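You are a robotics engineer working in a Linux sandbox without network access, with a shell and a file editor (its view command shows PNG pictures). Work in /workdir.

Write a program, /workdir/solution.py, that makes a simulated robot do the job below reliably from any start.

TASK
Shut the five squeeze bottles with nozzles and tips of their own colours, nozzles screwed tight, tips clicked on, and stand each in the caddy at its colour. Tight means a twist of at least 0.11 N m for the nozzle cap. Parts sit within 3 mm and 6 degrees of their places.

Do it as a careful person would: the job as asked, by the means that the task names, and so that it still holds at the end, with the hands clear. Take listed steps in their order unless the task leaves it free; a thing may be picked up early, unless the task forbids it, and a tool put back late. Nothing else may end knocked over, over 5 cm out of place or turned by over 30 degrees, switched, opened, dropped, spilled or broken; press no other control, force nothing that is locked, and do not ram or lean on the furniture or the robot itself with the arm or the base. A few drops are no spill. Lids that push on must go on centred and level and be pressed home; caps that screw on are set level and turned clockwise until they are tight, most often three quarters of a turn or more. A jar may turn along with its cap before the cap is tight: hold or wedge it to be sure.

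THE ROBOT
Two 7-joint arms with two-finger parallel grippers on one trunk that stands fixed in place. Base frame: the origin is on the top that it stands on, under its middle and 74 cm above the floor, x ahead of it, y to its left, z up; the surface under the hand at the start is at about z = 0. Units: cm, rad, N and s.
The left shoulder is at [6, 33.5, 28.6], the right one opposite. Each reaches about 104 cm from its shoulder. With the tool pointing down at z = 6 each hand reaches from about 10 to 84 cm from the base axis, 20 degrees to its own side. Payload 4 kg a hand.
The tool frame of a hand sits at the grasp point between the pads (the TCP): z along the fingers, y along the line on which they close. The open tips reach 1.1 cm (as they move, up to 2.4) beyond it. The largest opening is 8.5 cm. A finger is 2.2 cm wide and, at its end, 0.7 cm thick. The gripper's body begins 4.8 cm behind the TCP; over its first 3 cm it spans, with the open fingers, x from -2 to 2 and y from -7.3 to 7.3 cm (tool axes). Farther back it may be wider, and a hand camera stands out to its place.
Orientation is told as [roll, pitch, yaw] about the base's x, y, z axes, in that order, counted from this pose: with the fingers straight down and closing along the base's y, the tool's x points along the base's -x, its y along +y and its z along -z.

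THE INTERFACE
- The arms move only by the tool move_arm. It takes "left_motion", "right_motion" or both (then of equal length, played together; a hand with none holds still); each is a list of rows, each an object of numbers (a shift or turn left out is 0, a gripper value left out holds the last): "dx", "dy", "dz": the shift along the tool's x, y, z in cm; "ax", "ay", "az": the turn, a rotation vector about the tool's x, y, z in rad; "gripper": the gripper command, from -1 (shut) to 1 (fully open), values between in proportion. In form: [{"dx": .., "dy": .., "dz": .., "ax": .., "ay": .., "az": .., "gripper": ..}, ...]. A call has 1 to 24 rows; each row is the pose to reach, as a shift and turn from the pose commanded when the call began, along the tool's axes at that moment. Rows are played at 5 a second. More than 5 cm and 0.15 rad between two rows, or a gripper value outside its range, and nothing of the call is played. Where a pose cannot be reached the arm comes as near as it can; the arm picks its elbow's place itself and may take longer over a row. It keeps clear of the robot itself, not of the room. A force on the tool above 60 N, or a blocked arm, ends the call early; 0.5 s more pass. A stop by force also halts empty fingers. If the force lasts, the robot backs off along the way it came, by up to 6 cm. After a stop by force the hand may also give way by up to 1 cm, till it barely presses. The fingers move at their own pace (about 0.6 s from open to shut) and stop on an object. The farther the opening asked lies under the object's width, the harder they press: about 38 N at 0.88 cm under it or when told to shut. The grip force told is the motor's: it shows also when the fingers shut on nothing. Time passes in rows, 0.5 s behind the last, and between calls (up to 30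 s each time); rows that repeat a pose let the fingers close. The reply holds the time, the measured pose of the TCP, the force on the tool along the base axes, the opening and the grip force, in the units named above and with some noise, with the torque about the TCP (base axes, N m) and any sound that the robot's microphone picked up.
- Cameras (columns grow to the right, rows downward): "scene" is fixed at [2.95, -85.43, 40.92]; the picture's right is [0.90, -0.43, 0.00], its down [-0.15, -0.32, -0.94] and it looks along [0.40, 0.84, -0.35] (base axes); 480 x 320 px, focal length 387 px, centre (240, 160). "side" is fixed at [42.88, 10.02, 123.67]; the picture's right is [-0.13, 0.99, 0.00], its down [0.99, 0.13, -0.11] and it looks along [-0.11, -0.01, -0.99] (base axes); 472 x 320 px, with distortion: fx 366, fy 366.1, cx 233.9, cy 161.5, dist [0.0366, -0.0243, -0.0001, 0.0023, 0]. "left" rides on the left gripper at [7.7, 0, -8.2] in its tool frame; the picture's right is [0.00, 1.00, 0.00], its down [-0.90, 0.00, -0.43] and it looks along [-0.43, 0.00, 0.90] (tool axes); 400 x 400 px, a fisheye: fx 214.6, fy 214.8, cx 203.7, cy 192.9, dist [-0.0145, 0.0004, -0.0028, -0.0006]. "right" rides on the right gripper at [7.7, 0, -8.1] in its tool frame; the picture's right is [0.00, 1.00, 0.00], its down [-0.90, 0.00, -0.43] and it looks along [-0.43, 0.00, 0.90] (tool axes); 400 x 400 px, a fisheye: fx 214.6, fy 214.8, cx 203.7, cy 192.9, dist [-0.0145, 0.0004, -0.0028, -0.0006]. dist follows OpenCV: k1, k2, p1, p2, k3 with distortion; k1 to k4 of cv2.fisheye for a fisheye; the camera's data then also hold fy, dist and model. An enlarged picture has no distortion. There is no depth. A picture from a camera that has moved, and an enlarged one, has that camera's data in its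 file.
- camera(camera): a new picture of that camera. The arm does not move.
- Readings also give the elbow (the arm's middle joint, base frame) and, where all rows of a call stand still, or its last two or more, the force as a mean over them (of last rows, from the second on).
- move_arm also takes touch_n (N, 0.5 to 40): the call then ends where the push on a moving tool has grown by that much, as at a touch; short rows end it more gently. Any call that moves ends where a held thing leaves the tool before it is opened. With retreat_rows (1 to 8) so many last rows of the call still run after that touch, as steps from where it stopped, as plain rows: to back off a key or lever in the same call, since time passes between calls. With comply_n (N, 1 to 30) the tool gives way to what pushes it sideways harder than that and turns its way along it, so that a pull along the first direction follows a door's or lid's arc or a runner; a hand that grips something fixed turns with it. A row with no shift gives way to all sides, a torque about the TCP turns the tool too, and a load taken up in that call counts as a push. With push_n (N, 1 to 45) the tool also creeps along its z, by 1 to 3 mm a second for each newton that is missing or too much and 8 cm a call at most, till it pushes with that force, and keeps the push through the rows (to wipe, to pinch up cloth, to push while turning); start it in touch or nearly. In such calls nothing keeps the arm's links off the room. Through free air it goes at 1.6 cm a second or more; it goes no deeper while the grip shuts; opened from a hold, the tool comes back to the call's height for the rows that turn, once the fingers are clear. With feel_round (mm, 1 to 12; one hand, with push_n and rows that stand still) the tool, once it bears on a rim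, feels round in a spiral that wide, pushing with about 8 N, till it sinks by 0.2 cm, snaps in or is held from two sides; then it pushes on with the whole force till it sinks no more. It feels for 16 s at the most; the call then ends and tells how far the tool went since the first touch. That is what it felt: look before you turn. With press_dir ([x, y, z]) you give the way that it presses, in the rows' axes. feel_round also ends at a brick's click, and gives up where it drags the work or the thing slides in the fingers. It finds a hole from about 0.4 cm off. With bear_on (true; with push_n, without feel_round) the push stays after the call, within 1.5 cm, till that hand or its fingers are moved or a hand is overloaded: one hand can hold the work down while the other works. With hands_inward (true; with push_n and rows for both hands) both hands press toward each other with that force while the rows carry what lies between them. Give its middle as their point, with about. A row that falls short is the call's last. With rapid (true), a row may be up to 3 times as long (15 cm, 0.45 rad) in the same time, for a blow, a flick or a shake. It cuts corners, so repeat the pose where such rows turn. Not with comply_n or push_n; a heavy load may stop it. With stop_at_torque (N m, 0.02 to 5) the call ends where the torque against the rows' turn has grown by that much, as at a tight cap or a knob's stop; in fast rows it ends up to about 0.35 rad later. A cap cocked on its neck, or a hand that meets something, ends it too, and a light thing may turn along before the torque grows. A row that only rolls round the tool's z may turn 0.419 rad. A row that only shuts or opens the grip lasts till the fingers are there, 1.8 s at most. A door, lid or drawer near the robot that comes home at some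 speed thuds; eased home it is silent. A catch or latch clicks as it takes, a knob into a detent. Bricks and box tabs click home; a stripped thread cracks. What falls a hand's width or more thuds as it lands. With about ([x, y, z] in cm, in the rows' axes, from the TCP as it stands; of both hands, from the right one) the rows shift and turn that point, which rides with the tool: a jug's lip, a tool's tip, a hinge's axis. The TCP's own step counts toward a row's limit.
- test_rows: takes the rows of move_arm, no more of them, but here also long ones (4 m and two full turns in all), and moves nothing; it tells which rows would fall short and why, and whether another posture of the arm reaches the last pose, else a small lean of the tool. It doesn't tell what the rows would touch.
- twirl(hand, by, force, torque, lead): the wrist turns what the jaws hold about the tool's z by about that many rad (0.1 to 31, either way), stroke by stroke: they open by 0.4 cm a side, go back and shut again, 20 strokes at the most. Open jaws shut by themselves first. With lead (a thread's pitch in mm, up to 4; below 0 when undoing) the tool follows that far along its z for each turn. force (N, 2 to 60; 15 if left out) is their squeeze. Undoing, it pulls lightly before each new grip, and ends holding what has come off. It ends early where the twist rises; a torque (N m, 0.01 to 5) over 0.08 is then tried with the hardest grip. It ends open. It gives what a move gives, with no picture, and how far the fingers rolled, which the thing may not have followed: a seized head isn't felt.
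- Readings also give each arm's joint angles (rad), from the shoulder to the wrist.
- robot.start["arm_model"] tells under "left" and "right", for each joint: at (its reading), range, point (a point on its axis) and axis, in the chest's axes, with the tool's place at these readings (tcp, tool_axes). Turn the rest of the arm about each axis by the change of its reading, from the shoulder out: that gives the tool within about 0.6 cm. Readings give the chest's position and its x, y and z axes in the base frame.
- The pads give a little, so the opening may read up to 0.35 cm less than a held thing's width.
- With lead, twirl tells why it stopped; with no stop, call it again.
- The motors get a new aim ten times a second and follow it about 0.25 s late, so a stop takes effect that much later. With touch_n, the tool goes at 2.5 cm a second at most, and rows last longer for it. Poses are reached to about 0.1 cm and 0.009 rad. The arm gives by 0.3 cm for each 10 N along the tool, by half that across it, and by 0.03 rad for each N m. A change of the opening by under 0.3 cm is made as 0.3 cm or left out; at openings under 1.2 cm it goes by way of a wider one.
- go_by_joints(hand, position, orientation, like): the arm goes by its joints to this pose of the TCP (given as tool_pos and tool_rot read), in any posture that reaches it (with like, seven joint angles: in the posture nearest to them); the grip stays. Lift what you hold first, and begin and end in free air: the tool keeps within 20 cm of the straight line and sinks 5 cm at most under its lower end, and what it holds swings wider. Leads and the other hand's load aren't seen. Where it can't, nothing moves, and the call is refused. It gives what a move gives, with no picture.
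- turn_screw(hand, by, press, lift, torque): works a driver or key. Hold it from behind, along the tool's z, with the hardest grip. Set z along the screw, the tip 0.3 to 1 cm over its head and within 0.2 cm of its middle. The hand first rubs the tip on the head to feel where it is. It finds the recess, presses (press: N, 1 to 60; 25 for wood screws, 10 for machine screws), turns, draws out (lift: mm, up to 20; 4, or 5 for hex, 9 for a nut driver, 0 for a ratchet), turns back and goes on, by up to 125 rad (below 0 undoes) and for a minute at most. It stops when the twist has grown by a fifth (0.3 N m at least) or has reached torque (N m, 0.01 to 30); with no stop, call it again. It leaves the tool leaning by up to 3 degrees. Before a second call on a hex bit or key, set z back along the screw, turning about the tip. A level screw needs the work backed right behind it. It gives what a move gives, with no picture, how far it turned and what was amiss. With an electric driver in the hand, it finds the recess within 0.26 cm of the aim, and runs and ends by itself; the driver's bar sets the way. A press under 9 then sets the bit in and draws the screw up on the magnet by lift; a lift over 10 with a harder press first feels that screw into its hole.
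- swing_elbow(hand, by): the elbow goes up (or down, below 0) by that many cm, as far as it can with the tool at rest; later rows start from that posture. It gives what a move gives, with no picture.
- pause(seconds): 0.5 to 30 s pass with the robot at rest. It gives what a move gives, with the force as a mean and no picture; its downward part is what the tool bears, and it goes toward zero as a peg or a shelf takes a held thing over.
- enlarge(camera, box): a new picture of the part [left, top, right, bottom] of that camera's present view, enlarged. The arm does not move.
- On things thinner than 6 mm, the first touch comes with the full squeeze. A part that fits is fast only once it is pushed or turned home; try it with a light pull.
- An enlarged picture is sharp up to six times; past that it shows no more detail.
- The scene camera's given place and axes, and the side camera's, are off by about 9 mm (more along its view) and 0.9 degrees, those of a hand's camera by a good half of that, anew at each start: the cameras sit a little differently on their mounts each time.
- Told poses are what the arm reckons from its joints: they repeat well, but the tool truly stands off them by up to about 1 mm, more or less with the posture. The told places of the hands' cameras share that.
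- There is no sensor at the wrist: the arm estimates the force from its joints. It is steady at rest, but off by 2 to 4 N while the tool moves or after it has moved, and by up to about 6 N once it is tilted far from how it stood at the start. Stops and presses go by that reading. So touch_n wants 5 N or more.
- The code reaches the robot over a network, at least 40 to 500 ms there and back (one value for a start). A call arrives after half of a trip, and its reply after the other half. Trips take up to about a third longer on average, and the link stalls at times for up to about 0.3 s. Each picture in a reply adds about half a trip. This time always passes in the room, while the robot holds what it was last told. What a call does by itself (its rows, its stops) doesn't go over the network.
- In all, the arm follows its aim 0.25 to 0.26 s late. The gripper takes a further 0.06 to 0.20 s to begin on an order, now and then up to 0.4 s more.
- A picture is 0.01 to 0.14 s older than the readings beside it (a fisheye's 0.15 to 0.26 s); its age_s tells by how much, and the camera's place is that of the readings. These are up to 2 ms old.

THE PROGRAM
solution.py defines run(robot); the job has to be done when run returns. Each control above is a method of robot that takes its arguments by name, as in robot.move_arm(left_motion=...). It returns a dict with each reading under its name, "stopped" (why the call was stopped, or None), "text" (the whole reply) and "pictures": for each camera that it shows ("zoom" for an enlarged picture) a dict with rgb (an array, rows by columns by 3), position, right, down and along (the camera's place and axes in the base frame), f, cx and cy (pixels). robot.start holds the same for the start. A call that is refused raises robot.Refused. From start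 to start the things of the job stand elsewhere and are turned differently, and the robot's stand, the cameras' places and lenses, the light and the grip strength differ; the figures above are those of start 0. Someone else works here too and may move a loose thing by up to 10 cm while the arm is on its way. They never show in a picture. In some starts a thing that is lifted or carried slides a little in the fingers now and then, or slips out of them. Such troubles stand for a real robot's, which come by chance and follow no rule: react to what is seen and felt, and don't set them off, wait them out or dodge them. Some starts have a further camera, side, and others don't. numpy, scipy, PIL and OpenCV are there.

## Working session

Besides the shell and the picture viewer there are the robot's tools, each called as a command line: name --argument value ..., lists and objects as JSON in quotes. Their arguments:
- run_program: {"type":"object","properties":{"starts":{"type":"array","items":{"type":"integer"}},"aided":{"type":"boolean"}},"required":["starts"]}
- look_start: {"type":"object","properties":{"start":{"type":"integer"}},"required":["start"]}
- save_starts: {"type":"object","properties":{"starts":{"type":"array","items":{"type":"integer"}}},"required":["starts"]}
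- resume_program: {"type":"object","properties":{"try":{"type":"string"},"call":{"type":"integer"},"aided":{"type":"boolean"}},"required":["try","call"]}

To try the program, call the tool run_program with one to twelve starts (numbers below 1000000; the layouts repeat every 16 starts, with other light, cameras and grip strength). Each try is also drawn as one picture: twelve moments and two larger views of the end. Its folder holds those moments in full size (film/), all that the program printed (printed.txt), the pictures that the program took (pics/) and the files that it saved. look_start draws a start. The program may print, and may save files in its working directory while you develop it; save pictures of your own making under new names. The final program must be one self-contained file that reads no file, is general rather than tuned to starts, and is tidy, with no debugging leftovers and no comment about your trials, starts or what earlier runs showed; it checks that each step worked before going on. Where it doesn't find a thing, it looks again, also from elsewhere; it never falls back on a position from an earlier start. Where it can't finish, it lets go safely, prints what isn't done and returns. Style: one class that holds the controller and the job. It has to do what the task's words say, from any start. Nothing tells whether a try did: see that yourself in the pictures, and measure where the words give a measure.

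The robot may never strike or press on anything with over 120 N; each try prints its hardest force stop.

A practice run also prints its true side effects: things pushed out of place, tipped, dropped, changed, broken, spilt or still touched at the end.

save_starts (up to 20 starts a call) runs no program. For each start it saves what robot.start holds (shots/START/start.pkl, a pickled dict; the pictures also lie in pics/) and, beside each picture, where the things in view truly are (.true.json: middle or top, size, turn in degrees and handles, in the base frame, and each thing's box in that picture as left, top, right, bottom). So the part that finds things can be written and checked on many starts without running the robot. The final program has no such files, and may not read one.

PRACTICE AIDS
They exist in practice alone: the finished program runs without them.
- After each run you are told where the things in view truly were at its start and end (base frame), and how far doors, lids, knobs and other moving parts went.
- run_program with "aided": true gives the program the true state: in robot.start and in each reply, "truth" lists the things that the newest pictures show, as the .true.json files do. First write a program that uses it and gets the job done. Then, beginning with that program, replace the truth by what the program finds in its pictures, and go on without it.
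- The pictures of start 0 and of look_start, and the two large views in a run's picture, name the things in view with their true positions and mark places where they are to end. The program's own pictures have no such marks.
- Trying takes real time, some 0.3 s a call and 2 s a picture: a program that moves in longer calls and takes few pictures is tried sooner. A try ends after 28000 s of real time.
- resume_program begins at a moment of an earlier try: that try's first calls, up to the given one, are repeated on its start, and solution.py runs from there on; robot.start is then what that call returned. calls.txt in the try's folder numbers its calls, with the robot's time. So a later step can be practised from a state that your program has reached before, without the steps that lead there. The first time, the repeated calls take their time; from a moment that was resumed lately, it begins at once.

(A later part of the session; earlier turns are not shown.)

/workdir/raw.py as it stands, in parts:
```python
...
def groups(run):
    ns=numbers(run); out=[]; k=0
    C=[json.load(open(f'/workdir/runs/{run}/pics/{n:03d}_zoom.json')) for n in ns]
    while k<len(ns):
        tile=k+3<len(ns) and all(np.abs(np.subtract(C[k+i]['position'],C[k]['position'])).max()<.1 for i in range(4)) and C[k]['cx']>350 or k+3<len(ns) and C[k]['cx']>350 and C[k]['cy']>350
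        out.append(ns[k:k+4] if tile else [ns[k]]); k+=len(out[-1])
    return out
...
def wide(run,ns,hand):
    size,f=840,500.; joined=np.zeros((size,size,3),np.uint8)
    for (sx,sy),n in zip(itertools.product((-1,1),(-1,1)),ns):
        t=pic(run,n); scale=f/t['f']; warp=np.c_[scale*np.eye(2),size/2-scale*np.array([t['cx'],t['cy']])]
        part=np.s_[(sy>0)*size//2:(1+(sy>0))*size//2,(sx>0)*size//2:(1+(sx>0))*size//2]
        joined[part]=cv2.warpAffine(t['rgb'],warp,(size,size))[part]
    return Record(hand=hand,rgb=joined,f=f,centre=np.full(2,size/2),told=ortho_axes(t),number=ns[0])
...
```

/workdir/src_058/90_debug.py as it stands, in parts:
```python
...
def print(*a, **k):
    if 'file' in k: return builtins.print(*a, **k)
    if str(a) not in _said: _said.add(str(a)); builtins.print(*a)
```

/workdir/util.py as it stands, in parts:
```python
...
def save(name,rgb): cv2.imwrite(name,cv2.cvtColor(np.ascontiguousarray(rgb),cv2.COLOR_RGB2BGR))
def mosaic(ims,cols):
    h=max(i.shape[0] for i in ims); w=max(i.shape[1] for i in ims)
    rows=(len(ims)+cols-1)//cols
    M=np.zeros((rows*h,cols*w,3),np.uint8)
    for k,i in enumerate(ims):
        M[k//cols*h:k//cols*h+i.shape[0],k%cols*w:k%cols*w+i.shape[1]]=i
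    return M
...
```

run_program --starts '[4024,4025,4026,4027,4028,4029,4030,4031,4032,4033,4034,4035]'

```text
start 4024: the program ran to its end; ended at 2118 s after 1372 calls; force stops 0; side effects: none; picture: runs/058_start4024/film.png
truly, at the start (base frame, cm): bottle caddy middle [37.7, -11.1, 2.1], turned 89.0 degrees; squeeze bottle middle [39.8, 24.3, 6.4], turned -70.0 degrees; squeeze bottle middle [14.4, 28.5, 5.5], turned 172.0 degrees; squeeze bottle middle [40.2, 17.1, 6.4], turned 31.0 degrees; squeeze bottle middle [33.8, 13.9, 6.4], turned 84.0 degrees; squeeze bottle middle [27.0, 18.8, 6.4], turned 172.0 degrees; nozzle cap middle [52.5, -38.6, 1.4], turned 82.0 degrees; tip cap middle [16.4, -49.8, 0.7], turned 54.0 degrees; nozzle cap middle [21.4, -37.4, 1.4], turned 51.0 degrees; tip cap middle [37.8, -65.7, 0.7], turned -146.0 degrees; nozzle cap middle [34.9, -45.9, 2.3], turned 61.0 degrees; tip cap middle [30.1, -25.2, 0.7], turned -147.0 degrees; nozzle cap middle [42.3, -42.8, 2.3], turned -176.0 degrees; tip cap middle [47.6, -23.4, 0.7], turned -27.0 degrees; nozzle cap middle [28.7, -63.4, 1.1], turned 98.0 degrees; tip cap middle [26.4, -49.9, 1.6], turned -22.0 degrees
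truly, at the end (base frame, cm): bottle caddy middle [37.6, -11.1, 2.1], turned 89.0 degrees; squeeze bottle middle [36.3, -22.2, 6.5], turned -162.0 degrees; squeeze bottle middle [36.5, -16.6, 6.5], turned 80.0 degrees; squeeze bottle middle [36.6, -11.1, 6.5], turned 34.0 degrees; squeeze bottle middle [36.8, -5.5, 6.5], turned 76.0 degrees; squeeze bottle middle [36.9, 0.2, 6.5], turned 45.0 degrees; nozzle cap middle [36.3, -22.2, 12.7], turned -61.0 degrees; tip cap middle [36.3, -22.2, 14.4], turned -77.0 degrees; nozzle cap middle [36.5, -16.6, 12.7], turned -163.0 degrees; tip cap middle [36.5, -16.6, 14.4], turned -141.0 degrees; nozzle cap middle [36.6, -11.1, 12.7], turned -72.0 degrees; tip cap middle [36.6, -11.1, 14.4], turned -51.0 degrees; nozzle cap middle [36.8, -5.5, 12.7], turned -53.0 degrees; tip cap middle [36.8, -5.5, 14.4], turned -52.0 degrees; nozzle cap middle [36.9, 0.2, 12.7], turned 175.0 degrees; tip cap middle [36.9, 0.2, 14.4], turned -140.0 degrees
all five bottles are shut and stand in the caddy

start 4025: the program ran to its end; ended at 2541 s after 1451 calls; force stops 0; side effects: none; picture: runs/058_start4025/film.png
truly, at the start (base frame, cm): bottle caddy middle [30.8, 14.0, 2.1], turned -90.0 degrees; squeeze bottle middle [33.1, 49.4, 6.4], turned -144.0 degrees; squeeze bottle middle [3.3, 42.5, 5.5], turned 46.0 degrees; squeeze bottle middle [32.1, 42.9, 6.4], turned 178.0 degrees; squeeze bottle middle [21.5, 24.2, 5.5], turned 12.0 degrees; squeeze bottle middle [24.8, 45.0, 6.4], turned -105.0 degrees; nozzle cap middle [42.3, 1.4, 1.4], turned -7.0 degrees; tip cap middle [38.0, -1.7, 0.6], turned 45.0 degrees; nozzle cap middle [40.8, -24.6, 2.3], turned -123.0 degrees; tip cap middle [37.8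, -11.3, 1.6], turned 174.0 degrees; nozzle cap middle [27.4, -17.7, 2.3], turned 72.0 degrees; tip cap middle [58.8, -9.0, 0.7], turned -92.0 degrees; nozzle cap middle [35.9, -26.4, 2.3], turned 29.0 degrees; tip cap middle [38.8, -36.2, 0.7], turned -34.0 degrees; nozzle cap middle [16.0, 1.2, 1.4], turned -48.0 degrees; tip cap middle [38.6, 7.8, 0.7], turned 167.0 degrees
truly, at the end (base frame, cm): bottle caddy middle [30.8, 14.0, 2.1], turned -90.0 degrees; squeeze bottle middle [31.8, 25.1, 6.5], turned 119.0 degrees; squeeze bottle middle [31.8, 19.6, 6.5], turned -63.0 degrees; squeeze bottle middle [31.8, 14.0, 6.5], turned -140.0 degrees; squeeze bottle middle [31.8, 8.4, 6.5], turned 19.0 degrees; squeeze bottle middle [31.8, 2.8, 6.5], turned -23.0 degrees; nozzle cap middle [31.8, 25.1, 12.7], turned -37.0 degrees; tip cap middle [31.8, 25.1, 14.4], turned 145.0 degrees; nozzle cap middle [31.8, 19.6, 12.7], turned -71.0 degrees; tip cap middle [31.8, 19.6, 14.4], turned -49.0 degrees; nozzle cap middle [31.8, 14.0, 12.7], turned -94.0 degrees; tip cap middle [31.8, 14.0, 14.4], turned -85.0 degrees; nozzle cap middle [31.8, 8.4, 12.7], turned -57.0 degrees; tip cap middle [31.8, 8.4, 14.4], turned -25.0 degrees; nozzle cap middle [31.8, 2.8, 12.7], turned 126.0 degrees; tip cap middle [31.8, 2.8, 14.4], turned 127.0 degrees
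all five bottles are shut and stand in the caddy

start 4026: the program ran to its end; ended at 2567 s after 1400 calls; force stops 0; side effects: none; picture: runs/058_start4026/film.png
truly, at the start (base frame, cm): bottle caddy middle [37.6, 14.5, 2.1], turned 82.0 degrees; squeeze bottle middle [36.6, 47.3, 6.4], turned 19.0 degrees; squeeze bottle middle [29.8, 66.5, 2.1], turned -3.0 degrees; squeeze bottle middle [36.2, 40.0, 6.4], turned 1.0 degrees; squeeze bottle middle [25.0, 32.7, 6.4], turned -142.0 degrees; squeeze bottle middle [23.0, 43.6, 6.4], turned -160.0 degrees; nozzle cap middle [27.5, -34.1, 1.4], turned -86.0 degrees; tip cap middle [55.8, -10.1, 0.7], turned 162.0 degrees; nozzle cap middle [28.4, -16.4, 2.3], turned 171.0 degrees; tip cap middle [34.9, -4.4, 1.6], turned 104.0 degrees; nozzle cap middle [35.2, -20.7, 2.3], turned 154.0 degrees; tip cap middle [42.5, -6.7, 1.6], turned 111.0 degrees; nozzle cap middle [36.7, -28.9, 2.3], turned -135.0 degrees; tip cap middle [17.6, -10.4, 0.7], turned -61.0 degrees; nozzle cap middle [47.9, -16.4, 2.3], turned 48.0 degrees; tip cap middle [17.8, 7.3, 0.7], turned 67.0 degrees
truly, at the end (base frame, cm): bottle caddy middle [37.6, 14.6, 2.1], turned 81.0 degrees; squeeze bottle middle [34.9, 3.6, 6.5], turned 137.0 degrees; squeeze bottle middle [35.8, 9.3, 6.5], turned 38.0 degrees; squeeze bottle middle [36.6, 14.7, 6.5], turned -108.0 degrees; squeeze bottle middle [37.4, 20.2, 6.5], turned -140.0 degrees; squeeze bottle middle [38.4, 25.8, 6.5], turned 118.0 degrees; nozzle cap middle [34.9, 3.6, 12.7], turned -54.0 degrees; tip cap middle [34.9, 3.6, 14.4], turned -33.0 degrees; nozzle cap middle [35.8, 9.3, 12.7], turned -63.0 degrees; tip cap middle [35.8, 9.3, 14.4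], turned -49.0 degrees; nozzle cap middle [36.6, 14.7, 12.7], turned -67.0 degrees; tip cap middle [36.6, 14.7, 14.4], turned -37.0 degrees; nozzle cap middle [37.4, 20.2, 12.7], turned -58.0 degrees; tip cap middle [37.4, 20.2, 14.4], turned -60.0 degrees; nozzle cap middle [38.4, 25.8, 12.7], turned 173.0 degrees; tip cap middle [38.4, 25.8, 14.4], turned -172.0 degrees
all five bottles are shut and stand in the caddy

start 4027: the program ran to its end; ended at 2287 s after 1479 calls; force stops 0; side effects: none; picture: runs/058_start4027/film.png
truly, at the start (base frame, cm): bottle caddy middle [32.8, 11.4, 2.1], turned -31.0 degrees; squeeze bottle middle [33.8, 43.0, 6.4], turned -52.0 degrees; squeeze bottle middle [28.5, 61.6, 2.1], turned 1.0 degrees; squeeze bottle middle [39.8, 35.7, 6.4], turned -85.0 degrees; squeeze bottle middle [17.3, 33.0, 2.1], turned -88.0 degrees; squeeze bottle middle [15.2, 41.1, 2.1], turned 92.0 degrees; nozzle cap middle [32.4, -40.8, 1.4], turned -102.0 degrees; tip cap middle [35.1, -2.1, 0.7], turned 174.0 degrees; nozzle cap middle [42.6, -13.0, 2.3], turned -5.0 degrees; tip cap middle [16.9, -10.6, 0.7], turned -42.0 degrees; nozzle cap middle [33.8, -17.3, 2.3], turned 0.0 degrees; tip cap middle [13.6, -1.4, 0.7], turned -77.0 degrees; nozzle cap middle [47.4, -24.6, 2.3], turned 91.0 degrees; tip cap middle [56.8, -37.4, 0.7], turned -39.0 degrees; nozzle cap middle [21.2, -4.5, 1.4], turned -154.0 degrees; tip cap middle [46.5, -4.2, 0.7], turned -128.0 degrees
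truly, at the end (base frame, cm): bottle caddy middle [32.8, 11.4, 2.1], turned -31.0 degrees; squeeze bottle middle [23.8, 18.1, 6.5], turned 180.0 degrees; squeeze bottle middle [28.5, 15.3, 6.5], turned -171.0 degrees; squeeze bottle middle [33.4, 12.3, 6.5], turned -65.0 degrees; squeeze bottle middle [38.1, 9.3, 6.5], turned 75.0 degrees; squeeze bottle middle [43.1, 6.5, 6.5], turned -108.0 degrees; nozzle cap middle [23.8, 18.1, 12.7], turned -83.0 degrees; tip cap middle [23.8, 18.1, 14.4], turned -82.0 degrees; nozzle cap middle [28.5, 15.3, 12.7], turned -88.0 degrees; tip cap middle [28.5, 15.3, 14.4], turned -102.0 degrees; nozzle cap middle [33.4, 12.3, 12.7], turned -86.0 degrees; tip cap middle [33.4, 12.3, 14.4], turned -67.0 degrees; nozzle cap middle [38.1, 9.3, 12.7], turned 11.0 degrees; tip cap middle [38.1, 9.3, 14.4], turned 24.0 degrees; nozzle cap middle [43.1, 6.5, 12.7], turned 41.0 degrees; tip cap middle [43.1, 6.5, 14.4], turned 36.0 degrees
teal: the right arm finds no way
all five bottles are shut and stand in the caddy

start 4028: the program ran to its end; ended at 2913 s after 1703 calls; force stops 0; side effects: none; picture: runs/058_start4028/film.png
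truly, at the start (base frame, cm): bottle caddy middle [32.2, 11.5, 2.1], turned -48.0 degrees; squeeze bottle middle [39.3, 43.2, 6.4], turned -115.0 degrees; squeeze bottle middle [24.8, 61.3, 2.1], turned 178.0 degrees; squeeze bottle middle [41.0, 36.4, 6.4], turned -92.0 degrees; squeeze bottle middle [29.4, 31.9, 6.4], turned -40.0 degrees; squeeze bottle middle [26.3, 39.9, 6.4], turned 145.0 degrees; nozzle cap middle [49.7, -31.2, 1.1], turned -25.0 degrees; tip cap middle [44.7, -34.5, 1.5], turned 86.0 degrees; nozzle cap middle [22.3, -39.1, 1.4], turned 75.0 degrees; tip cap middle [31.9, -28.5, 1.5], turned -169.0 degrees; nozzle cap middle [31.8, -21.5, 2.3], turned 126.0 degrees; tip cap middle [29.4, -25.1, 1.5], turned 94.0 degrees; nozzle cap middle [36.0, -38.1, 1.1], turned -39.0 degrees; tip cap middle [19.9, -6.0, 0.7], turned 151.0 degrees; nozzle cap middle [22.1, -18.0, 1.4], turned -89.0 degrees; tip cap middle [42.4, -5.4, 0.7], turned -170.0 degrees
truly, at the end (base frame, cm): bottle caddy middle [32.2, 11.5, 2.1], turned -49.0 degrees; squeeze bottle middle [25.7, 20.5, 6.5], turned 156.0 degrees; squeeze bottle middle [29.3, 16.4, 6.5], turned 76.0 degrees; squeeze bottle middle [33.0, 12.2, 6.5], turned -132.0 degrees; squeeze bottle middle [36.6, 7.9, 6.5], turned 11.0 degrees; squeeze bottle middle [40.3, 3.8, 6.5], turned 108.0 degrees; nozzle cap middle [25.7, 20.5, 12.7], turned 121.0 degrees; tip cap middle [25.7, 20.5, 14.4], turned -76.0 degrees; nozzle cap middle [29.3, 16.4, 12.7], turned 22.0 degrees; tip cap middle [29.3, 16.4, 14.4], turned 55.0 degrees; nozzle cap middle [33.0, 12.2, 12.7], turned 5.0 degrees; tip cap middle [33.0, 12.2, 14.4], turned -34.0 degrees; nozzle cap middle [36.6, 7.9, 12.7], turned -117.0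 degrees; tip cap middle [36.6, 7.9, 14.4], turned 158.0 degrees; nozzle cap middle [40.3, 3.8, 12.7], turned 24.0 degrees; tip cap middle [40.3, 3.8, 14.4], turned 13.0 degrees
teal: the right hand did not get the teal tip
pink: the pink bottle slipped out of the left hand
all five bottles are shut and stand in the caddy

start 4029: the program ran to its end; ended at 2436 s after 1565 calls; force stops 0; side effects: none; picture: runs/058_start4029/film.png
truly, at the start (base frame, cm): bottle caddy middle [35.8, 9.0, 2.1], turned -90.0 degrees; squeeze bottle middle [36.3, 41.7, 6.4], turned 80.0 degrees; squeeze bottle middle [15.2, 56.2, 2.1], turned 87.0 degrees; squeeze bottle middle [36.4, 34.9, 6.4], turned -160.0 degrees; squeeze bottle middle [16.4, 29.7, 5.5], turned 21.0 degrees; squeeze bottle middle [24.1, 38.4, 6.4], turned 100.0 degrees; nozzle cap middle [43.4, -3.0, 1.4], turned -8.0 degrees; tip cap middle [24.7, 1.2, 0.7], turned -25.0 degrees; nozzle cap middle [50.4, -15.1, 1.4], turned 75.0 degrees; tip cap middle [24.3, -19.1, 1.6], turned 108.0 degrees; nozzle cap middle [30.2, -23.2, 2.3], turned -107.0 degrees; tip cap middle [25.1, -3.9, 0.7], turned -17.0 degrees; nozzle cap middle [33.6, -39.2, 1.4], turned -163.0 degrees; tip cap middle [48.8, -5.9, 0.7], turned -12.0 degrees; nozzle cap middle [42.4, -37.7, 1.4], turned -141.0 degrees; tip cap middle [23.6, 21.5, 0.7], turned -169.0 degrees
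truly, at the end (base frame, cm): bottle caddy middle [35.8, 9.0, 2.1], turned -90.0 degrees; squeeze bottle middle [36.9, 20.2, 6.5], turned -71.0 degrees; squeeze bottle middle [36.9, 14.6, 6.5], turned -104.0 degrees; squeeze bottle middle [36.8, 9.1, 6.5], turned -138.0 degrees; squeeze bottle middle [36.8, 3.4, 6.5], turned -89.0 degrees; squeeze bottle middle [36.9, -2.3, 6.5], turned -69.0 degrees; nozzle cap middle [36.9, 20.2, 12.7], turned 90.0 degrees; tip cap middle [36.9, 20.2, 14.4], turned 91.0 degrees; nozzle cap middle [36.9, 14.6, 12.7], turned -40.0 degrees; tip cap middle [36.9, 14.6, 14.4], turned -27.0 degrees; nozzle cap middle [36.8, 9.1, 12.7], turned -84.0 degrees; tip cap middle [36.8, 9.1, 14.4], turned -80.0 degrees; nozzle cap middle [36.8, 3.4, 12.7], turned 178.0 degrees; tip cap middle [36.8, 3.4, 14.4], turned -96.0 degrees; nozzle cap middle [36.9, -2.3, 12.7], turned 116.0 degrees; tip cap middle [36.9, -2.3, 14.4], turned 116.0 degrees
teal: the teal bottle slipped out of the left hand
pink: the pink bottle slipped out of the right hand
yellow: the yellow bottle slipped out of the left hand
yellow: the yellow bottle slipped out of the left hand
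all five bottles are shut and stand in the caddy

start 4030: the program ran to its end; ended at 2346 s after 1582 calls; force stops 0; side effects: none; picture: runs/058_start4030/film.png
truly, at the start (base frame, cm): bottle caddy middle [37.1, 8.1, 2.1], turned -85.0 degrees; squeeze bottle middle [38.4, 44.4, 6.4], turned -88.0 degrees; squeeze bottle middle [12.5, 50.9, 5.5], turned 139.0 degrees; squeeze bottle middle [35.7, 36.2, 6.4], turned -103.0 degrees; squeeze bottle middle [21.7, 32.4, 6.4], turned -165.0 degrees; squeeze bottle middle [25.1, 44.8, 6.4], turned -62.0 degrees; nozzle cap middle [22.7, -14.7, 1.4], turned 102.0 degrees; tip cap middle [50.0, -26.2, 0.7], turned 53.0 degrees; nozzle cap middle [24.7, -39.6, 1.4], turned 126.0 degrees; tip cap middle [46.1, -28.8, 1.6], turned -35.0 degrees; nozzle cap middle [33.8, -17.4, 2.3], turned -11.0 degrees; tip cap middle [31.0, -10.0, 1.6], turned 174.0 degrees; nozzle cap middle [28.9, 2.6, 1.4], turned 55.0 degrees; tip cap middle [43.3, -10.5, 1.6], turned 19.0 degrees; nozzle cap middle [28.3, -31.8, 2.3], turned -134.0 degrees; tip cap middle [27.7, 21.2, 0.7], turned -178.0 degrees
truly, at the end (base frame, cm): bottle caddy middle [37.1, 8.1, 2.1], turned -85.0 degrees; squeeze bottle middle [37.2, 19.3, 6.5], turned 8.0 degrees; squeeze bottle middle [37.6, 13.7, 6.5], turned 131.0 degrees; squeeze bottle middle [38.1, 8.2, 6.5], turned 20.0 degrees; squeeze bottle middle [38.5, 2.5, 6.5], turned -89.0 degrees; squeeze bottle middle [38.9, -3.0, 6.5], turned 142.0 degrees; nozzle cap middle [37.2, 19.3, 12.7], turned 9.0 degrees; tip cap middle [37.2, 19.3, 14.4], turned 120.0 degrees; nozzle cap middle [37.6, 13.7, 12.7], turned -53.0 degrees; tip cap middle [37.6, 13.7, 14.4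], turned -40.0 degrees; nozzle cap middle [38.1, 8.2, 12.7], turned 133.0 degrees; tip cap middle [38.1, 8.2, 14.4], turned 115.0 degrees; nozzle cap middle [38.5, 2.5, 12.7], turned 43.0 degrees; tip cap middle [38.5, 2.5, 14.4], turned -32.0 degrees; nozzle cap middle [38.9, -3.0, 12.7], turned -103.0 degrees; tip cap middle [38.9, -3.0, 14.4], turned 89.0 degrees
teal: the teal nozzle slipped out of the right hand
purple: the purple tip does not go on
all five bottles are shut and stand in the caddy

start 4031: the program ran to its end; ended at 2683 s after 1454 calls; force stops 0; side effects: none; picture: runs/058_start4031/film.png
truly, at the start (base frame, cm): bottle caddy middle [31.3, -2.2, 2.1], turned -12.0 degrees; squeeze bottle middle [30.6, 34.6, 6.4], turned -87.0 degrees; squeeze bottle middle [24.0, 38.2, 6.4], turned 38.0 degrees; squeeze bottle middle [40.4, 25.9, 6.4], turned -81.0 degrees; squeeze bottle middle [17.2, 15.0, 5.5], turned -150.0 degrees; squeeze bottle middle [24.3, 29.0, 6.4], turned 23.0 degrees; nozzle cap middle [24.6, -44.0, 2.3], turned 81.0 degrees; tip cap middle [60.5, -22.3, 0.7], turned -14.0 degrees; nozzle cap middle [21.8, -39.5, 1.4], turned -72.0 degrees; tip cap middle [40.0, -15.1, 0.7], turned -95.0 degrees; nozzle cap middle [34.4, -31.1, 2.3], turned 42.0 degrees; tip cap middle [43.9, -12.8, 0.7], turned 126.0 degrees; nozzle cap middle [24.6, -17.6, 1.1], turned 23.0 degrees; tip cap middle [9.8, -15.2, 0.7], turned 132.0 degrees; nozzle cap middle [34.2, -26.1, 2.3], turned -62.0 degrees; tip cap middle [45.6, -22.0, 1.6], turned -41.0 degrees
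truly, at the end (base frame, cm): bottle caddy middle [31.3, -2.2, 2.1], turned -12.0 degrees; squeeze bottle middle [20.6, 1.2, 6.5], turned -108.0 degrees; squeeze bottle middle [26.0, 0.1, 6.5], turned 151.0 degrees; squeeze bottle middle [31.5, -1.1, 6.5], turned -88.0 degrees; squeeze bottle middle [37.1, -2.3, 6.5], turned -110.0 degrees; squeeze bottle middle [42.6, -3.7, 6.5], turned 56.0 degrees; nozzle cap middle [20.6, 1.2, 12.7], turned 99.0 degrees; tip cap middle [20.6, 1.2, 14.4], turned 15.0 degrees; nozzle cap middle [26.0, 0.1, 12.7], turned -5.0 degrees; tip cap middle [26.0, 0.1, 14.4], turned 33.0 degrees; nozzle cap middle [31.5, -1.1, 12.7], turned 23.0 degrees; tip cap middle [31.5, -1.1, 14.4], turned 41.0 degrees; nozzle cap middle [37.1, -2.3, 12.7], turned -22.0 degrees; tip cap middle [37.1, -2.3, 14.4], turned -21.0 degrees; nozzle cap middle [42.6, -3.6, 12.7], turned -9.0 degrees; tip cap middle [42.6, -3.6, 14.4], turned -28.0 degrees
all five bottles are shut and stand in the caddy

start 4032: the program ran to its end; ended at 2200 s after 1422 calls; force stops 0; side effects: none; picture: runs/058_start4032/film.png
truly, at the start (base frame, cm): bottle caddy middle [37.5, 9.9, 2.1], turned -85.0 degrees; squeeze bottle middle [40.8, 45.3, 6.4], turned 97.0 degrees; squeeze bottle middle [19.3, 63.0, 2.1], turned 59.0 degrees; squeeze bottle middle [40.6, 37.6, 6.4], turned 74.0 degrees; squeeze bottle middle [18.9, 24.1, 5.5], turned 79.0 degrees; squeeze bottle middle [29.8, 40.0, 6.4], turned -105.0 degrees; nozzle cap middle [45.6, -21.9, 2.3], turned 100.0 degrees; tip cap middle [42.0, -6.7, 0.6], turned 109.0 degrees; nozzle cap middle [35.1, -41.2, 1.4], turned -33.0 degrees; tip cap middle [46.5, 0.3, 0.7], turned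 -171.0 degrees; nozzle cap middle [39.8, -15.9, 2.3], turned 134.0 degrees; tip cap middle [25.8, -41.2, 0.7], turned -6.0 degrees; nozzle cap middle [43.5, -38.1, 1.4], turned -82.0 degrees; tip cap middle [56.4, -15.7, 0.7], turned -36.0 degrees; nozzle cap middle [27.9, 4.2, 1.4], turned -110.0 degrees; tip cap middle [56.0, -24.0, 0.7], turned 5.0 degrees
truly, at the end (base frame, cm): bottle caddy middle [37.5, 9.9, 2.1], turned -85.0 degrees; squeeze bottle middle [37.5, 21.2, 6.5], turned -163.0 degrees; squeeze bottle middle [38.0, 15.6, 6.5], turned 164.0 degrees; squeeze bottle middle [38.5, 10.0, 6.5], turned -22.0 degrees; squeeze bottle middle [38.9, 4.5, 6.5], turned 33.0 degrees; squeeze bottle middle [39.5, -1.1, 6.5], turned -38.0 degrees; nozzle cap middle [37.5, 21.2, 12.7], turned 114.0 degrees; tip cap middle [37.5, 21.2, 14.4], turned -101.0 degrees; nozzle cap middle [38.0, 15.6, 12.7], turned -39.0 degrees; tip cap middle [38.0, 15.6, 14.4], turned -44.0 degrees; nozzle cap middle [38.5, 10.0, 12.7], turned -66.0 degrees; tip cap middle [38.5, 10.0, 14.4], turned -71.0 degrees; nozzle cap middle [38.9, 4.5, 12.7], turned -44.0 degrees; tip cap middle [38.9, 4.5, 14.4], turned -37.0 degrees; nozzle cap middle [39.5, -1.1, 12.7], turned -24.0 degrees; tip cap middle [39.5, -1.1, 14.4], turned -22.0 degrees
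all five bottles are shut and stand in the caddy

start 4033: the program ran to its end; ended at 2598 s after 1453 calls; force stops 0; side effects: none; picture: runs/058_start4033/film.png
truly, at the start (base frame, cm): bottle caddy middle [37.1, 7.6, 2.1], turned -95.0 degrees; squeeze bottle middle [40.5, 43.6, 6.4], turned -69.0 degrees; squeeze bottle middle [28.0, 61.5, 2.1], turned 4.0 degrees; squeeze bottle middle [39.3, 35.9, 6.4], turned 101.0 degrees; squeeze bottle middle [26.5, 29.2, 6.4], turned -160.0 degrees; squeeze bottle middle [16.0, 33.3, 5.5], turned -29.0 degrees; nozzle cap middle [33.6, -28.8, 2.3], turned -119.0 degrees; tip cap middle [52.2, -21.9, 0.7], turned -20.0 degrees; nozzle cap middle [51.4, -30.8, 1.4], turned 67.0 degrees; tip cap middle [23.2, -38.7, 0.7], turned -86.0 degrees; nozzle cap middle [41.3, -23.4, 2.3], turned -1.0 degrees; tip cap middle [43.7, -39.2, 0.7], turned -61.0 degrees; nozzle cap middle [20.7, 15.9, 1.4], turned -133.0 degrees; tip cap middle [19.8, -1.0, 0.7], turned 4.0 degrees; nozzle cap middle [29.3, -30.2, 2.3], turned -24.0 degrees; tip cap middle [21.5, -11.8, 0.6], turned -170.0 degrees
truly, at the end (base frame, cm): bottle caddy middle [37.1, 7.6, 2.1], turned -95.0 degrees; squeeze bottle middle [38.9, 18.7, 6.5], turned 101.0 degrees; squeeze bottle middle [38.5, 13.0, 6.5], turned -157.0 degrees; squeeze bottle middle [38.1, 7.6, 6.5], turned 170.0 degrees; squeeze bottle middle [37.7, 1.9, 6.5], turned -153.0 degrees; squeeze bottle middle [37.2, -3.7, 6.5], turned -65.0 degrees; nozzle cap middle [38.9, 18.7, 12.7], turned -85.0 degrees; tip cap middle [38.9, 18.7, 14.4], turned -71.0 degrees; nozzle cap middle [38.5, 13.0, 12.7], turned -48.0 degrees; tip cap middle [38.5, 13.0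, 14.4], turned -51.0 degrees; nozzle cap middle [38.1, 7.6, 12.7], turned -51.0 degrees; tip cap middle [38.1, 7.6, 14.4], turned -37.0 degrees; nozzle cap middle [37.7, 1.9, 12.7], turned -45.0 degrees; tip cap middle [37.7, 1.9, 14.4], turned -139.0 degrees; nozzle cap middle [37.2, -3.7, 12.7], turned -66.0 degrees; tip cap middle [37.2, -3.7, 14.4], turned 61.0 degrees
teal: the right hand did not get the teal tip
all five bottles are shut and stand in the caddy

start 4034: the program ran to its end; ended at 2205 s after 1418 calls; force stops 0; side effects: none; picture: runs/058_start4034/film.png
truly, at the start (base frame, cm): bottle caddy middle [35.8, 9.0, 2.1], turned -90.0 degrees; squeeze bottle middle [39.3, 43.5, 6.4], turned -67.0 degrees; squeeze bottle middle [28.4, 60.3, 5.5], turned 160.0 degrees; squeeze bottle middle [37.7, 34.4, 6.4], turned -8.0 degrees; squeeze bottle middle [28.1, 27.5, 6.4], turned 95.0 degrees; squeeze bottle middle [18.1, 32.9, 5.5], turned -102.0 degrees; nozzle cap middle [52.2, -17.1, 1.4], turned -136.0 degrees; tip cap middle [27.8, 11.0, 0.7], turned 30.0 degrees; nozzle cap middle [46.8, -24.9, 2.3], turned -113.0 degrees; tip cap middle [38.7, -44.0, 0.7], turned -97.0 degrees; nozzle cap middle [37.3, -17.2, 2.3], turned 37.0 degrees; tip cap middle [17.7, -12.5, 0.7], turned 48.0 degrees; nozzle cap middle [43.5, 3.1, 1.4], turned 161.0 degrees; tip cap middle [25.3, -18.2, 1.6], turned 40.0 degrees; nozzle cap middle [47.4, -31.7, 2.3], turned 19.0 degrees; tip cap middle [24.1, -33.8, 1.6], turned 79.0 degrees
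truly, at the end (base frame, cm): bottle caddy middle [35.8, 9.0, 2.1], turned -90.0 degrees; squeeze bottle middle [36.7, 20.2, 6.5], turned -62.0 degrees; squeeze bottle middle [36.8, 14.6, 6.5], turned -105.0 degrees; squeeze bottle middle [36.8, 8.9, 6.5], turned 40.0 degrees; squeeze bottle middle [36.8, 3.4, 6.5], turned 62.0 degrees; squeeze bottle middle [36.8, -2.2, 6.5], turned -167.0 degrees; nozzle cap middle [36.7, 20.2, 12.7], turned -41.0 degrees; tip cap middle [36.7, 20.2, 14.4], turned -37.0 degrees; nozzle cap middle [36.8, 14.6, 12.7], turned -63.0 degrees; tip cap middle [36.8, 14.6, 14.4], turned -64.0 degrees; nozzle cap middle [36.8, 8.9, 12.7], turned -55.0 degrees; tip cap middle [36.8, 8.9, 14.4], turned -41.0 degrees; nozzle cap middle [36.8, 3.4, 12.7], turned -83.0 degrees; tip cap middle [36.8, 3.4, 14.4], turned -84.0 degrees; nozzle cap middle [36.8, -2.2, 12.7], turned -49.0 degrees; tip cap middle [36.8, -2.2, 14.4], turned -15.0 degrees
all five bottles are shut and stand in the caddy

start 4035: the program ran to its end; ended at 2605 s after 1504 calls; force stops 0; side effects: none; picture: runs/058_start4035/film.png
truly, at the start (base frame, cm): bottle caddy middle [33.4, 18.6, 2.1], turned -87.0 degrees; squeeze bottle middle [33.2, 53.8, 6.4], turned -76.0 degrees; squeeze bottle middle [27.9, 70.8, 2.1], turned -5.0 degrees; squeeze bottle middle [27.6, 47.2, 6.4], turned 18.0 degrees; squeeze bottle middle [22.5, 38.8, 6.4], turned 52.0 degrees; squeeze bottle middle [21.3, 49.5, 6.4], turned 173.0 degrees; nozzle cap middle [27.4, -19.5, 2.3], turned 173.0 degrees; tip cap middle [56.8, -10.9, 0.7], turned 29.0 degrees; nozzle cap middle [29.1, -32.2, 1.4], turned 56.0 degrees; tip cap middle [44.4, 0.1, 1.0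], turned 24.0 degrees; nozzle cap middle [30.7, -8.7, 2.3], turned -13.0 degrees; tip cap middle [23.8, -9.8, 1.6], turned 70.0 degrees; nozzle cap middle [47.3, -17.4, 1.4], turned -14.0 degrees; tip cap middle [27.0, 3.0, 0.6], turned 90.0 degrees; nozzle cap middle [16.1, -7.0, 1.4], turned 68.0 degrees; tip cap middle [25.2, 5.0, 0.7], turned -162.0 degrees
truly, at the end (base frame, cm): bottle caddy middle [33.4, 18.6, 2.1], turned -87.0 degrees; squeeze bottle middle [33.8, 29.8, 6.5], turned -168.0 degrees; squeeze bottle middle [34.1, 24.2, 6.5], turned -94.0 degrees; squeeze bottle middle [34.4, 18.6, 6.5], turned 36.0 degrees; squeeze bottle middle [34.5, 13.1, 6.5], turned 144.0 degrees; squeeze bottle middle [34.8, 7.4, 6.5], turned 9.0 degrees; nozzle cap middle [33.8, 29.8, 12.7], turned -17.0 degrees; tip cap middle [33.8, 29.8, 14.4], turned -1.0 degrees; nozzle cap middle [34.1, 24.2, 12.7], turned 160.0 degrees; tip cap middle [34.1, 24.2, 14.4], turned -68.0 degrees; nozzle cap middle [34.4, 18.6, 12.7], turned -28.0 degrees; tip cap middle [34.4, 18.6, 14.4], turned -10.0 degrees; nozzle cap middle [34.5, 13.1, 12.7], turned 17.0 degrees; tip cap middle [34.5, 13.1, 14.4], turned -157.0 degrees; nozzle cap middle [34.8, 7.4, 12.7], turned 115.0 degrees; tip cap middle [34.8, 7.4, 14.4], turned 119.0 degrees
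all five bottles are shut and stand in the caddy
```

```bash
cd /workdir && cmp solution.py final_058.py && echo same && ls runs | grep '^058' && ls runs/058_start4024 runs/058_start4024/film && ls runs/058_start4024/pics | wc -l && cat pv.py && cat last.sh; grep -n 'log(' solution.py | cut -c1-150
```

```text
same
058_start4024
058_start4025
058_start4026
058_start4027
058_start4028
058_start4029
058_start4030
058_start4031
058_start4032
058_start4033
058_start4034
058_start4035
runs/058_start4024:
calls.txt
film
film.png
pics
printed.txt
solution.py

runs/058_start4024/film:
00_0s.png
01_51s.png
02_106s.png
03_194s.png
04_307s.png
05_483s.png
06_749s.png
07_974s.png
08_1217s.png
09_1420s.png
10_1754s.png
11_2118s.png
636
from raw import *
run=sys.argv[1]; lo,hi=int(sys.argv[2]),int(sys.argv[3]); size=int(sys.argv[4]) if len(sys.argv)>4 else 250
ims=[]
for g in groups(run):
    if lo<=g[0]<=hi:
        if len(g)==4: v=wide(run,g,'right'); items=[(g[0],v.rgb,v.told)]
        else: items=[(n,pic(run,n)['rgb'],camera_pose(pic(run,n))) for n in g]
        for n,im,P in items:
            im=cv2.resize(im,(size,size),interpolation=cv2.INTER_AREA); cv2.putText(im,f'{n} {np.round(P[:3,3]).astype(int)}',(3,14),0,.5,(255,0,0),2); ims.append(im)
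            if len(sys.argv)>5: print(n,P[:3,3],P[:3,2],P[:3,1])
save('v/a.png',mosaic(ims,2000//size))
#!/bin/bash
ls -d /workdir/runs/*/ | tail -1
801:            contrast = np.log(self.brightness(view, places + width * outward) / self.brightness(view, places - width * outward))
993:            shade = np.log(self.brightness(view, thing.base + heights[:, None, None] * thing.axis + arc)).mean(1)
997:            hole = np.log(self.brightness(view, end + .45 * ring) / self.brightness(view, end + .1 * ring)).mean()
1017:        weights = np.exp(-off ** 2 - np.log(areas / area) ** 2) * (area > .7) * (area < 70)
1068:        steps = [np.log(np.divide(*[self.brightness(view, spine + np.outer(middles + end * (width / 2 + off), [*side, 0])[:, None])
1079:        steps = [np.log(self.brightness(view, lines + [.3, 0, 0]) / self.brightness(view, lines - [.3, 0, 0])) for view in views]
1127:        steps = [np.log(self.brightness(view, centres[..., None, :] + (HOLE_RADIUS + width) * ring)
1148:            warmth = cv2.GaussianBlur(self.from_above(view, np.log(red / blue), BOARD_HEIGHT), (0, 0), 1)
```

```bash
cd /workdir && python - <<'E'
import cv2, numpy as np, glob
runs=sorted(glob.glob('runs/058_*'))
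for k in range(3):
    rows=[]
    for r in runs[4*k:4*k+4]:
        im=cv2.imread(r+'/film.png'); im=im[600:]
        cv2.putText(im,r[-4:],(5,30),0,1,(0,0,255),2); rows.append(im)
    cv2.imwrite(f'v/end{k}.png',np.vstack(rows))
ims=[]
for r in runs:
    im=cv2.imread(sorted(glob.glob(r+'/film/11_*'))[0]); print(r,im.shape)
    im=cv2.resize(im,(600,400),interpolation=cv2.INTER_CUBIC); cv2.putText(im,r[-4:],(5,30),0,1,(0,0,255),2); ims.append(im)
cv2.imwrite('v/ends.png',np.vstack([np.hstack(ims[i:i+3]) for i in range(0,12,3)]))
E
```

```text
runs/058_start4024 (400, 640, 3)
runs/058_start4025 (400, 640, 3)
runs/058_start4026 (400, 640, 3)
runs/058_start4027 (400, 640, 3)
runs/058_start4028 (400, 640, 3)
runs/058_start4029 (400, 640, 3)
runs/058_start4030 (400, 640, 3)
runs/058_start4031 (400, 640, 3)
runs/058_start4032 (400, 640, 3)
runs/058_start4033 (400, 640, 3)
runs/058_start4034 (400, 640, 3)
runs/058_start4035 (400, 640, 3)
```

View /workdir/v/ends.png

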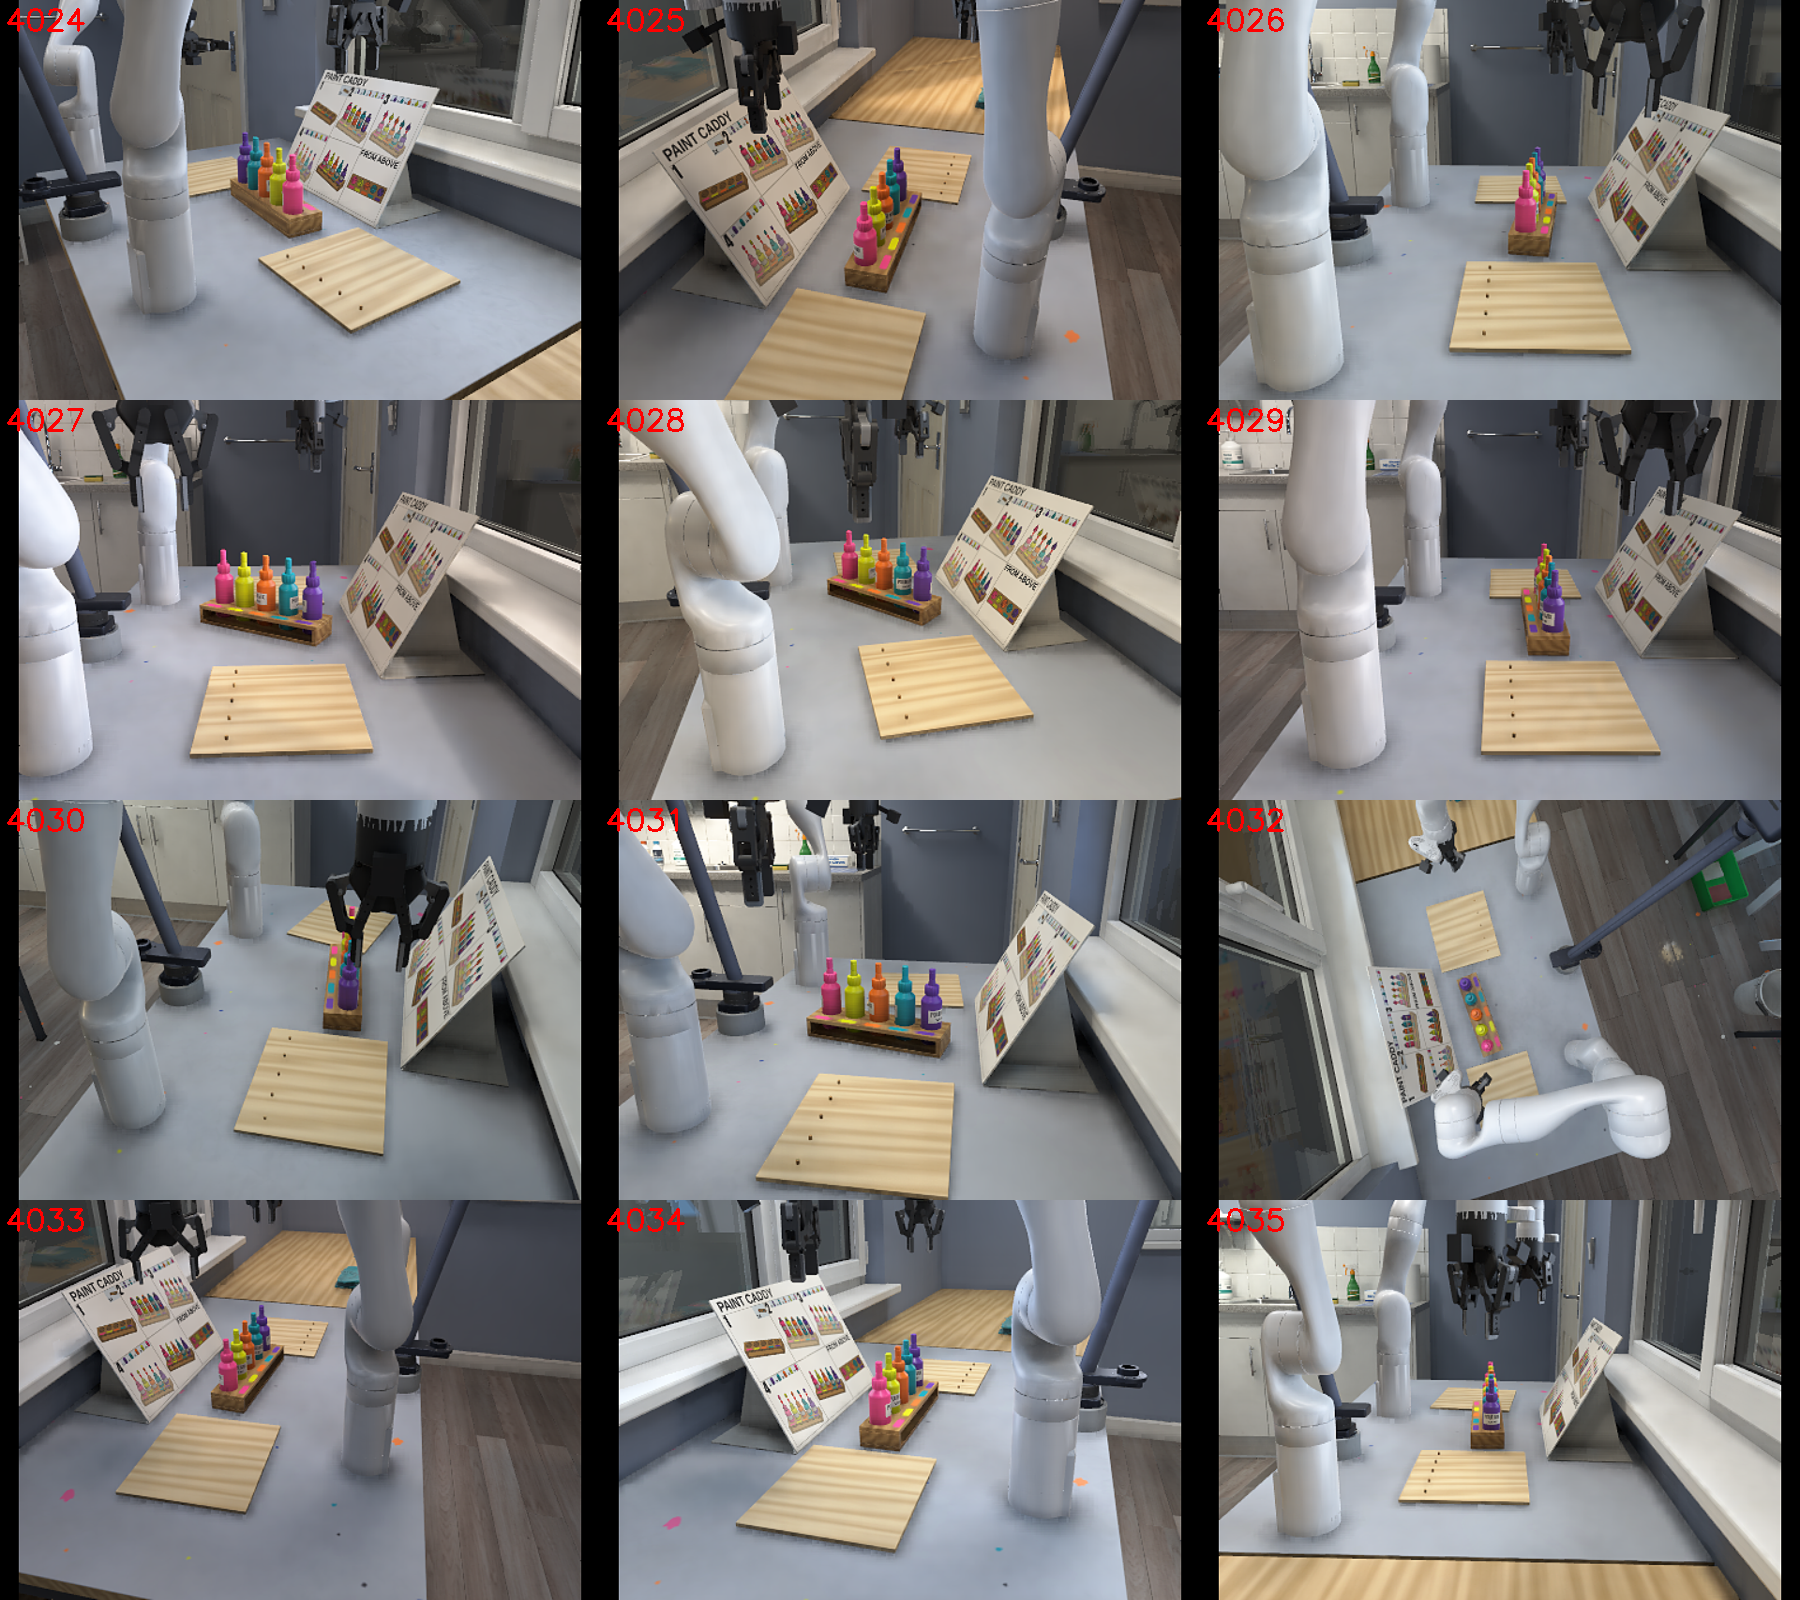

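```bash
cd /workdir && export OMP_NUM_THREADS=1 OPENBLAS_NUM_THREADS=1 && cat raw.py; sed -n '1,3p;700,706p' runs/058_start4024/calls.txt | cut -c1-260; for r in runs/058_*; do echo $r snaps $(grep -ciE 'snap|click' $r/calls.txt) torque $(grep -ci 'torque' $r/calls.txt) crack $(grep -ci crack $r/calls.txt) thud $(grep -ci thud $r/calls.txt); done
```

```text
"""Views of un-aided runs, rebuilt from their pictures."""
from dev import *
import json,os
def pic(run,n):
    f=f'/workdir/runs/{run}/pics/{n:03d}_zoom'
    d=json.load(open(f+'.json')); d['rgb']=util.rd(f+'.png'); return d
def numbers(run): return sorted(int(f.split('_')[0]) for f in os.listdir(f'/workdir/runs/{run}/pics') if f.endswith('zoom.png'))
def groups(run):
    ns=numbers(run); out=[]; k=0
    C=[json.load(open(f'/workdir/runs/{run}/pics/{n:03d}_zoom.json')) for n in ns]
    while k<len(ns):
        tile=k+3<len(ns) and all(np.abs(np.subtract(C[k+i]['position'],C[k]['position'])).max()<.1 for i in range(4)) and C[k]['cx']>350 or k+3<len(ns) and C[k]['cx']>350 and C[k]['cy']>350
        out.append(ns[k:k+4] if tile else [ns[k]]); k+=len(out[-1])
    return out
def ortho_axes(d):
    P=camera_pose(d); u,_,vt=np.linalg.svd(P[:3,:3]); P[:3,:3]=u@vt; return P
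def wide(run,ns,hand):
    size,f=840,500.; joined=np.zeros((size,size,3),np.uint8)
    for (sx,sy),n in zip(itertools.product((-1,1),(-1,1)),ns):
        t=pic(run,n); scale=f/t['f']; warp=np.c_[scale*np.eye(2),size/2-scale*np.array([t['cx'],t['cy']])]
        part=np.s_[(sy>0)*size//2:(1+(sy>0))*size//2,(sx>0)*size//2:(1+(sx>0))*size//2]
        joined[part]=cv2.warpAffine(t['rgb'],warp,(size,size))[part]
    return Record(hand=hand,rgb=joined,f=f,centre=np.full(2,size/2),told=ortho_axes(t),number=ns[0])
def close(run,n,hand):
    t=pic(run,n); return Record(hand=hand,rgb=t['rgb'],f=t['f'],centre=np.array([t['cx'],t['cy']]),told=ortho_axes(t),hands=[],number=n)
def first_views(run):
    G=[g for g in groups(run)][:14]
    return [wide(run,g,'right' if k<7 else 'left') for k,g in enumerate(G)]
def raw_job(run):
    r=Fake(); r.start=util.load(run.split('start')[1]); return BottleJob(r)
def raw_look(run):
    j=raw_job(run); V=first_views(run); j.survey=lambda: V
    f=f'/workdir/runs/{run}/cal.pkl'
    if os.path.exists(f): j.lens_error,P=pickle.load(open(f,'rb'))
    else:
        P=j.calibrate(V); pickle.dump((j.lens_error,P),open(f,'wb'))
    j.calibrate=lambda v: P
    j.first_look(); return j,V

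def any_views(run):
    if run.startswith('038'): return raw_job(run),first_views(run)
    return job_of(run),[view(run,n) for n in range(1,15)]
def any_look(run,change=None,cached=True):
    j,V=any_views(run)
    if change: V=[change(v) for v in V]
    j.survey=lambda: V
    f=f'/workdir/runs/{run}/cal.pkl'
    if os.path.exists(f) and cached: j.lens_error,P=pickle.load(open(f,'rb'))
    else:
        P=j.calibrate(V)
        if cached: pickle.dump((j.lens_error,P),open(f,'wb'))
    j.calibrate=lambda v: P
    j.first_look(); return j,V
RUNS=[os.path.basename(d) for p in ('033','037','038','046') for d in sorted(glob.glob(f'/workdir/runs/{p}_*'))]
def layout(run): return int(run.split('start')[1])%16
1 1.1 s move_arm
2 5.2 s go_by_joints
3 6.3 s move_arm
700 1072.9 s move_arm
701 1074.1 s move_arm
702 1077.4 s go_by_joints
703 1078.2 s move_arm
704 1079.5 s move_arm
705 1080.5 s move_arm
706 1081.7 s pause
runs/058_start4024 snaps 0 torque 0 crack 0 thud 0
runs/058_start4025 snaps 0 torque 0 crack 0 thud 0
runs/058_start4026 snaps 0 torque 0 crack 0 thud 0
runs/058_start4027 snaps 0 torque 0 crack 0 thud 0
runs/058_start4028 snaps 0 torque 0 crack 0 thud 0
runs/058_start4029 snaps 0 torque 0 crack 0 thud 0
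runs/058_start4030 snaps 0 torque 0 crack 0 thud 0
runs/058_start4031 snaps 0 torque 0 crack 0 thud 0
runs/058_start4032 snaps 0 torque 0 crack 0 thud 0
runs/058_start4033 snaps 0 torque 0 crack 0 thud 0
runs/058_start4034 snaps 0 torque 0 crack 0 thud 0
runs/058_start4035 snaps 0 torque 0 crack 0 thud 0
```

```bash
cd /workdir && export OMP_NUM_THREADS=1 OPENBLAS_NUM_THREADS=1 && cat > t90.py <<'E'
from raw import *
ims=[]
for s in range(4024,4036):
    run=f'058_start{s}'
    gs=[g for g in groups(run) if len(g)==4][-3:]
    for g in gs[:2]:
        im=wide(run,g,'right').rgb[200:640,200:640].copy(); im=cv2.resize(im,(330,330),interpolation=cv2.INTER_AREA)
        cv2.putText(im,str(s),(3,22),0,.8,(255,0,0),2); ims.append(im)
save('v/a.png',mosaic(ims,6))
E
python t90.py
```

```text
(no output)
```

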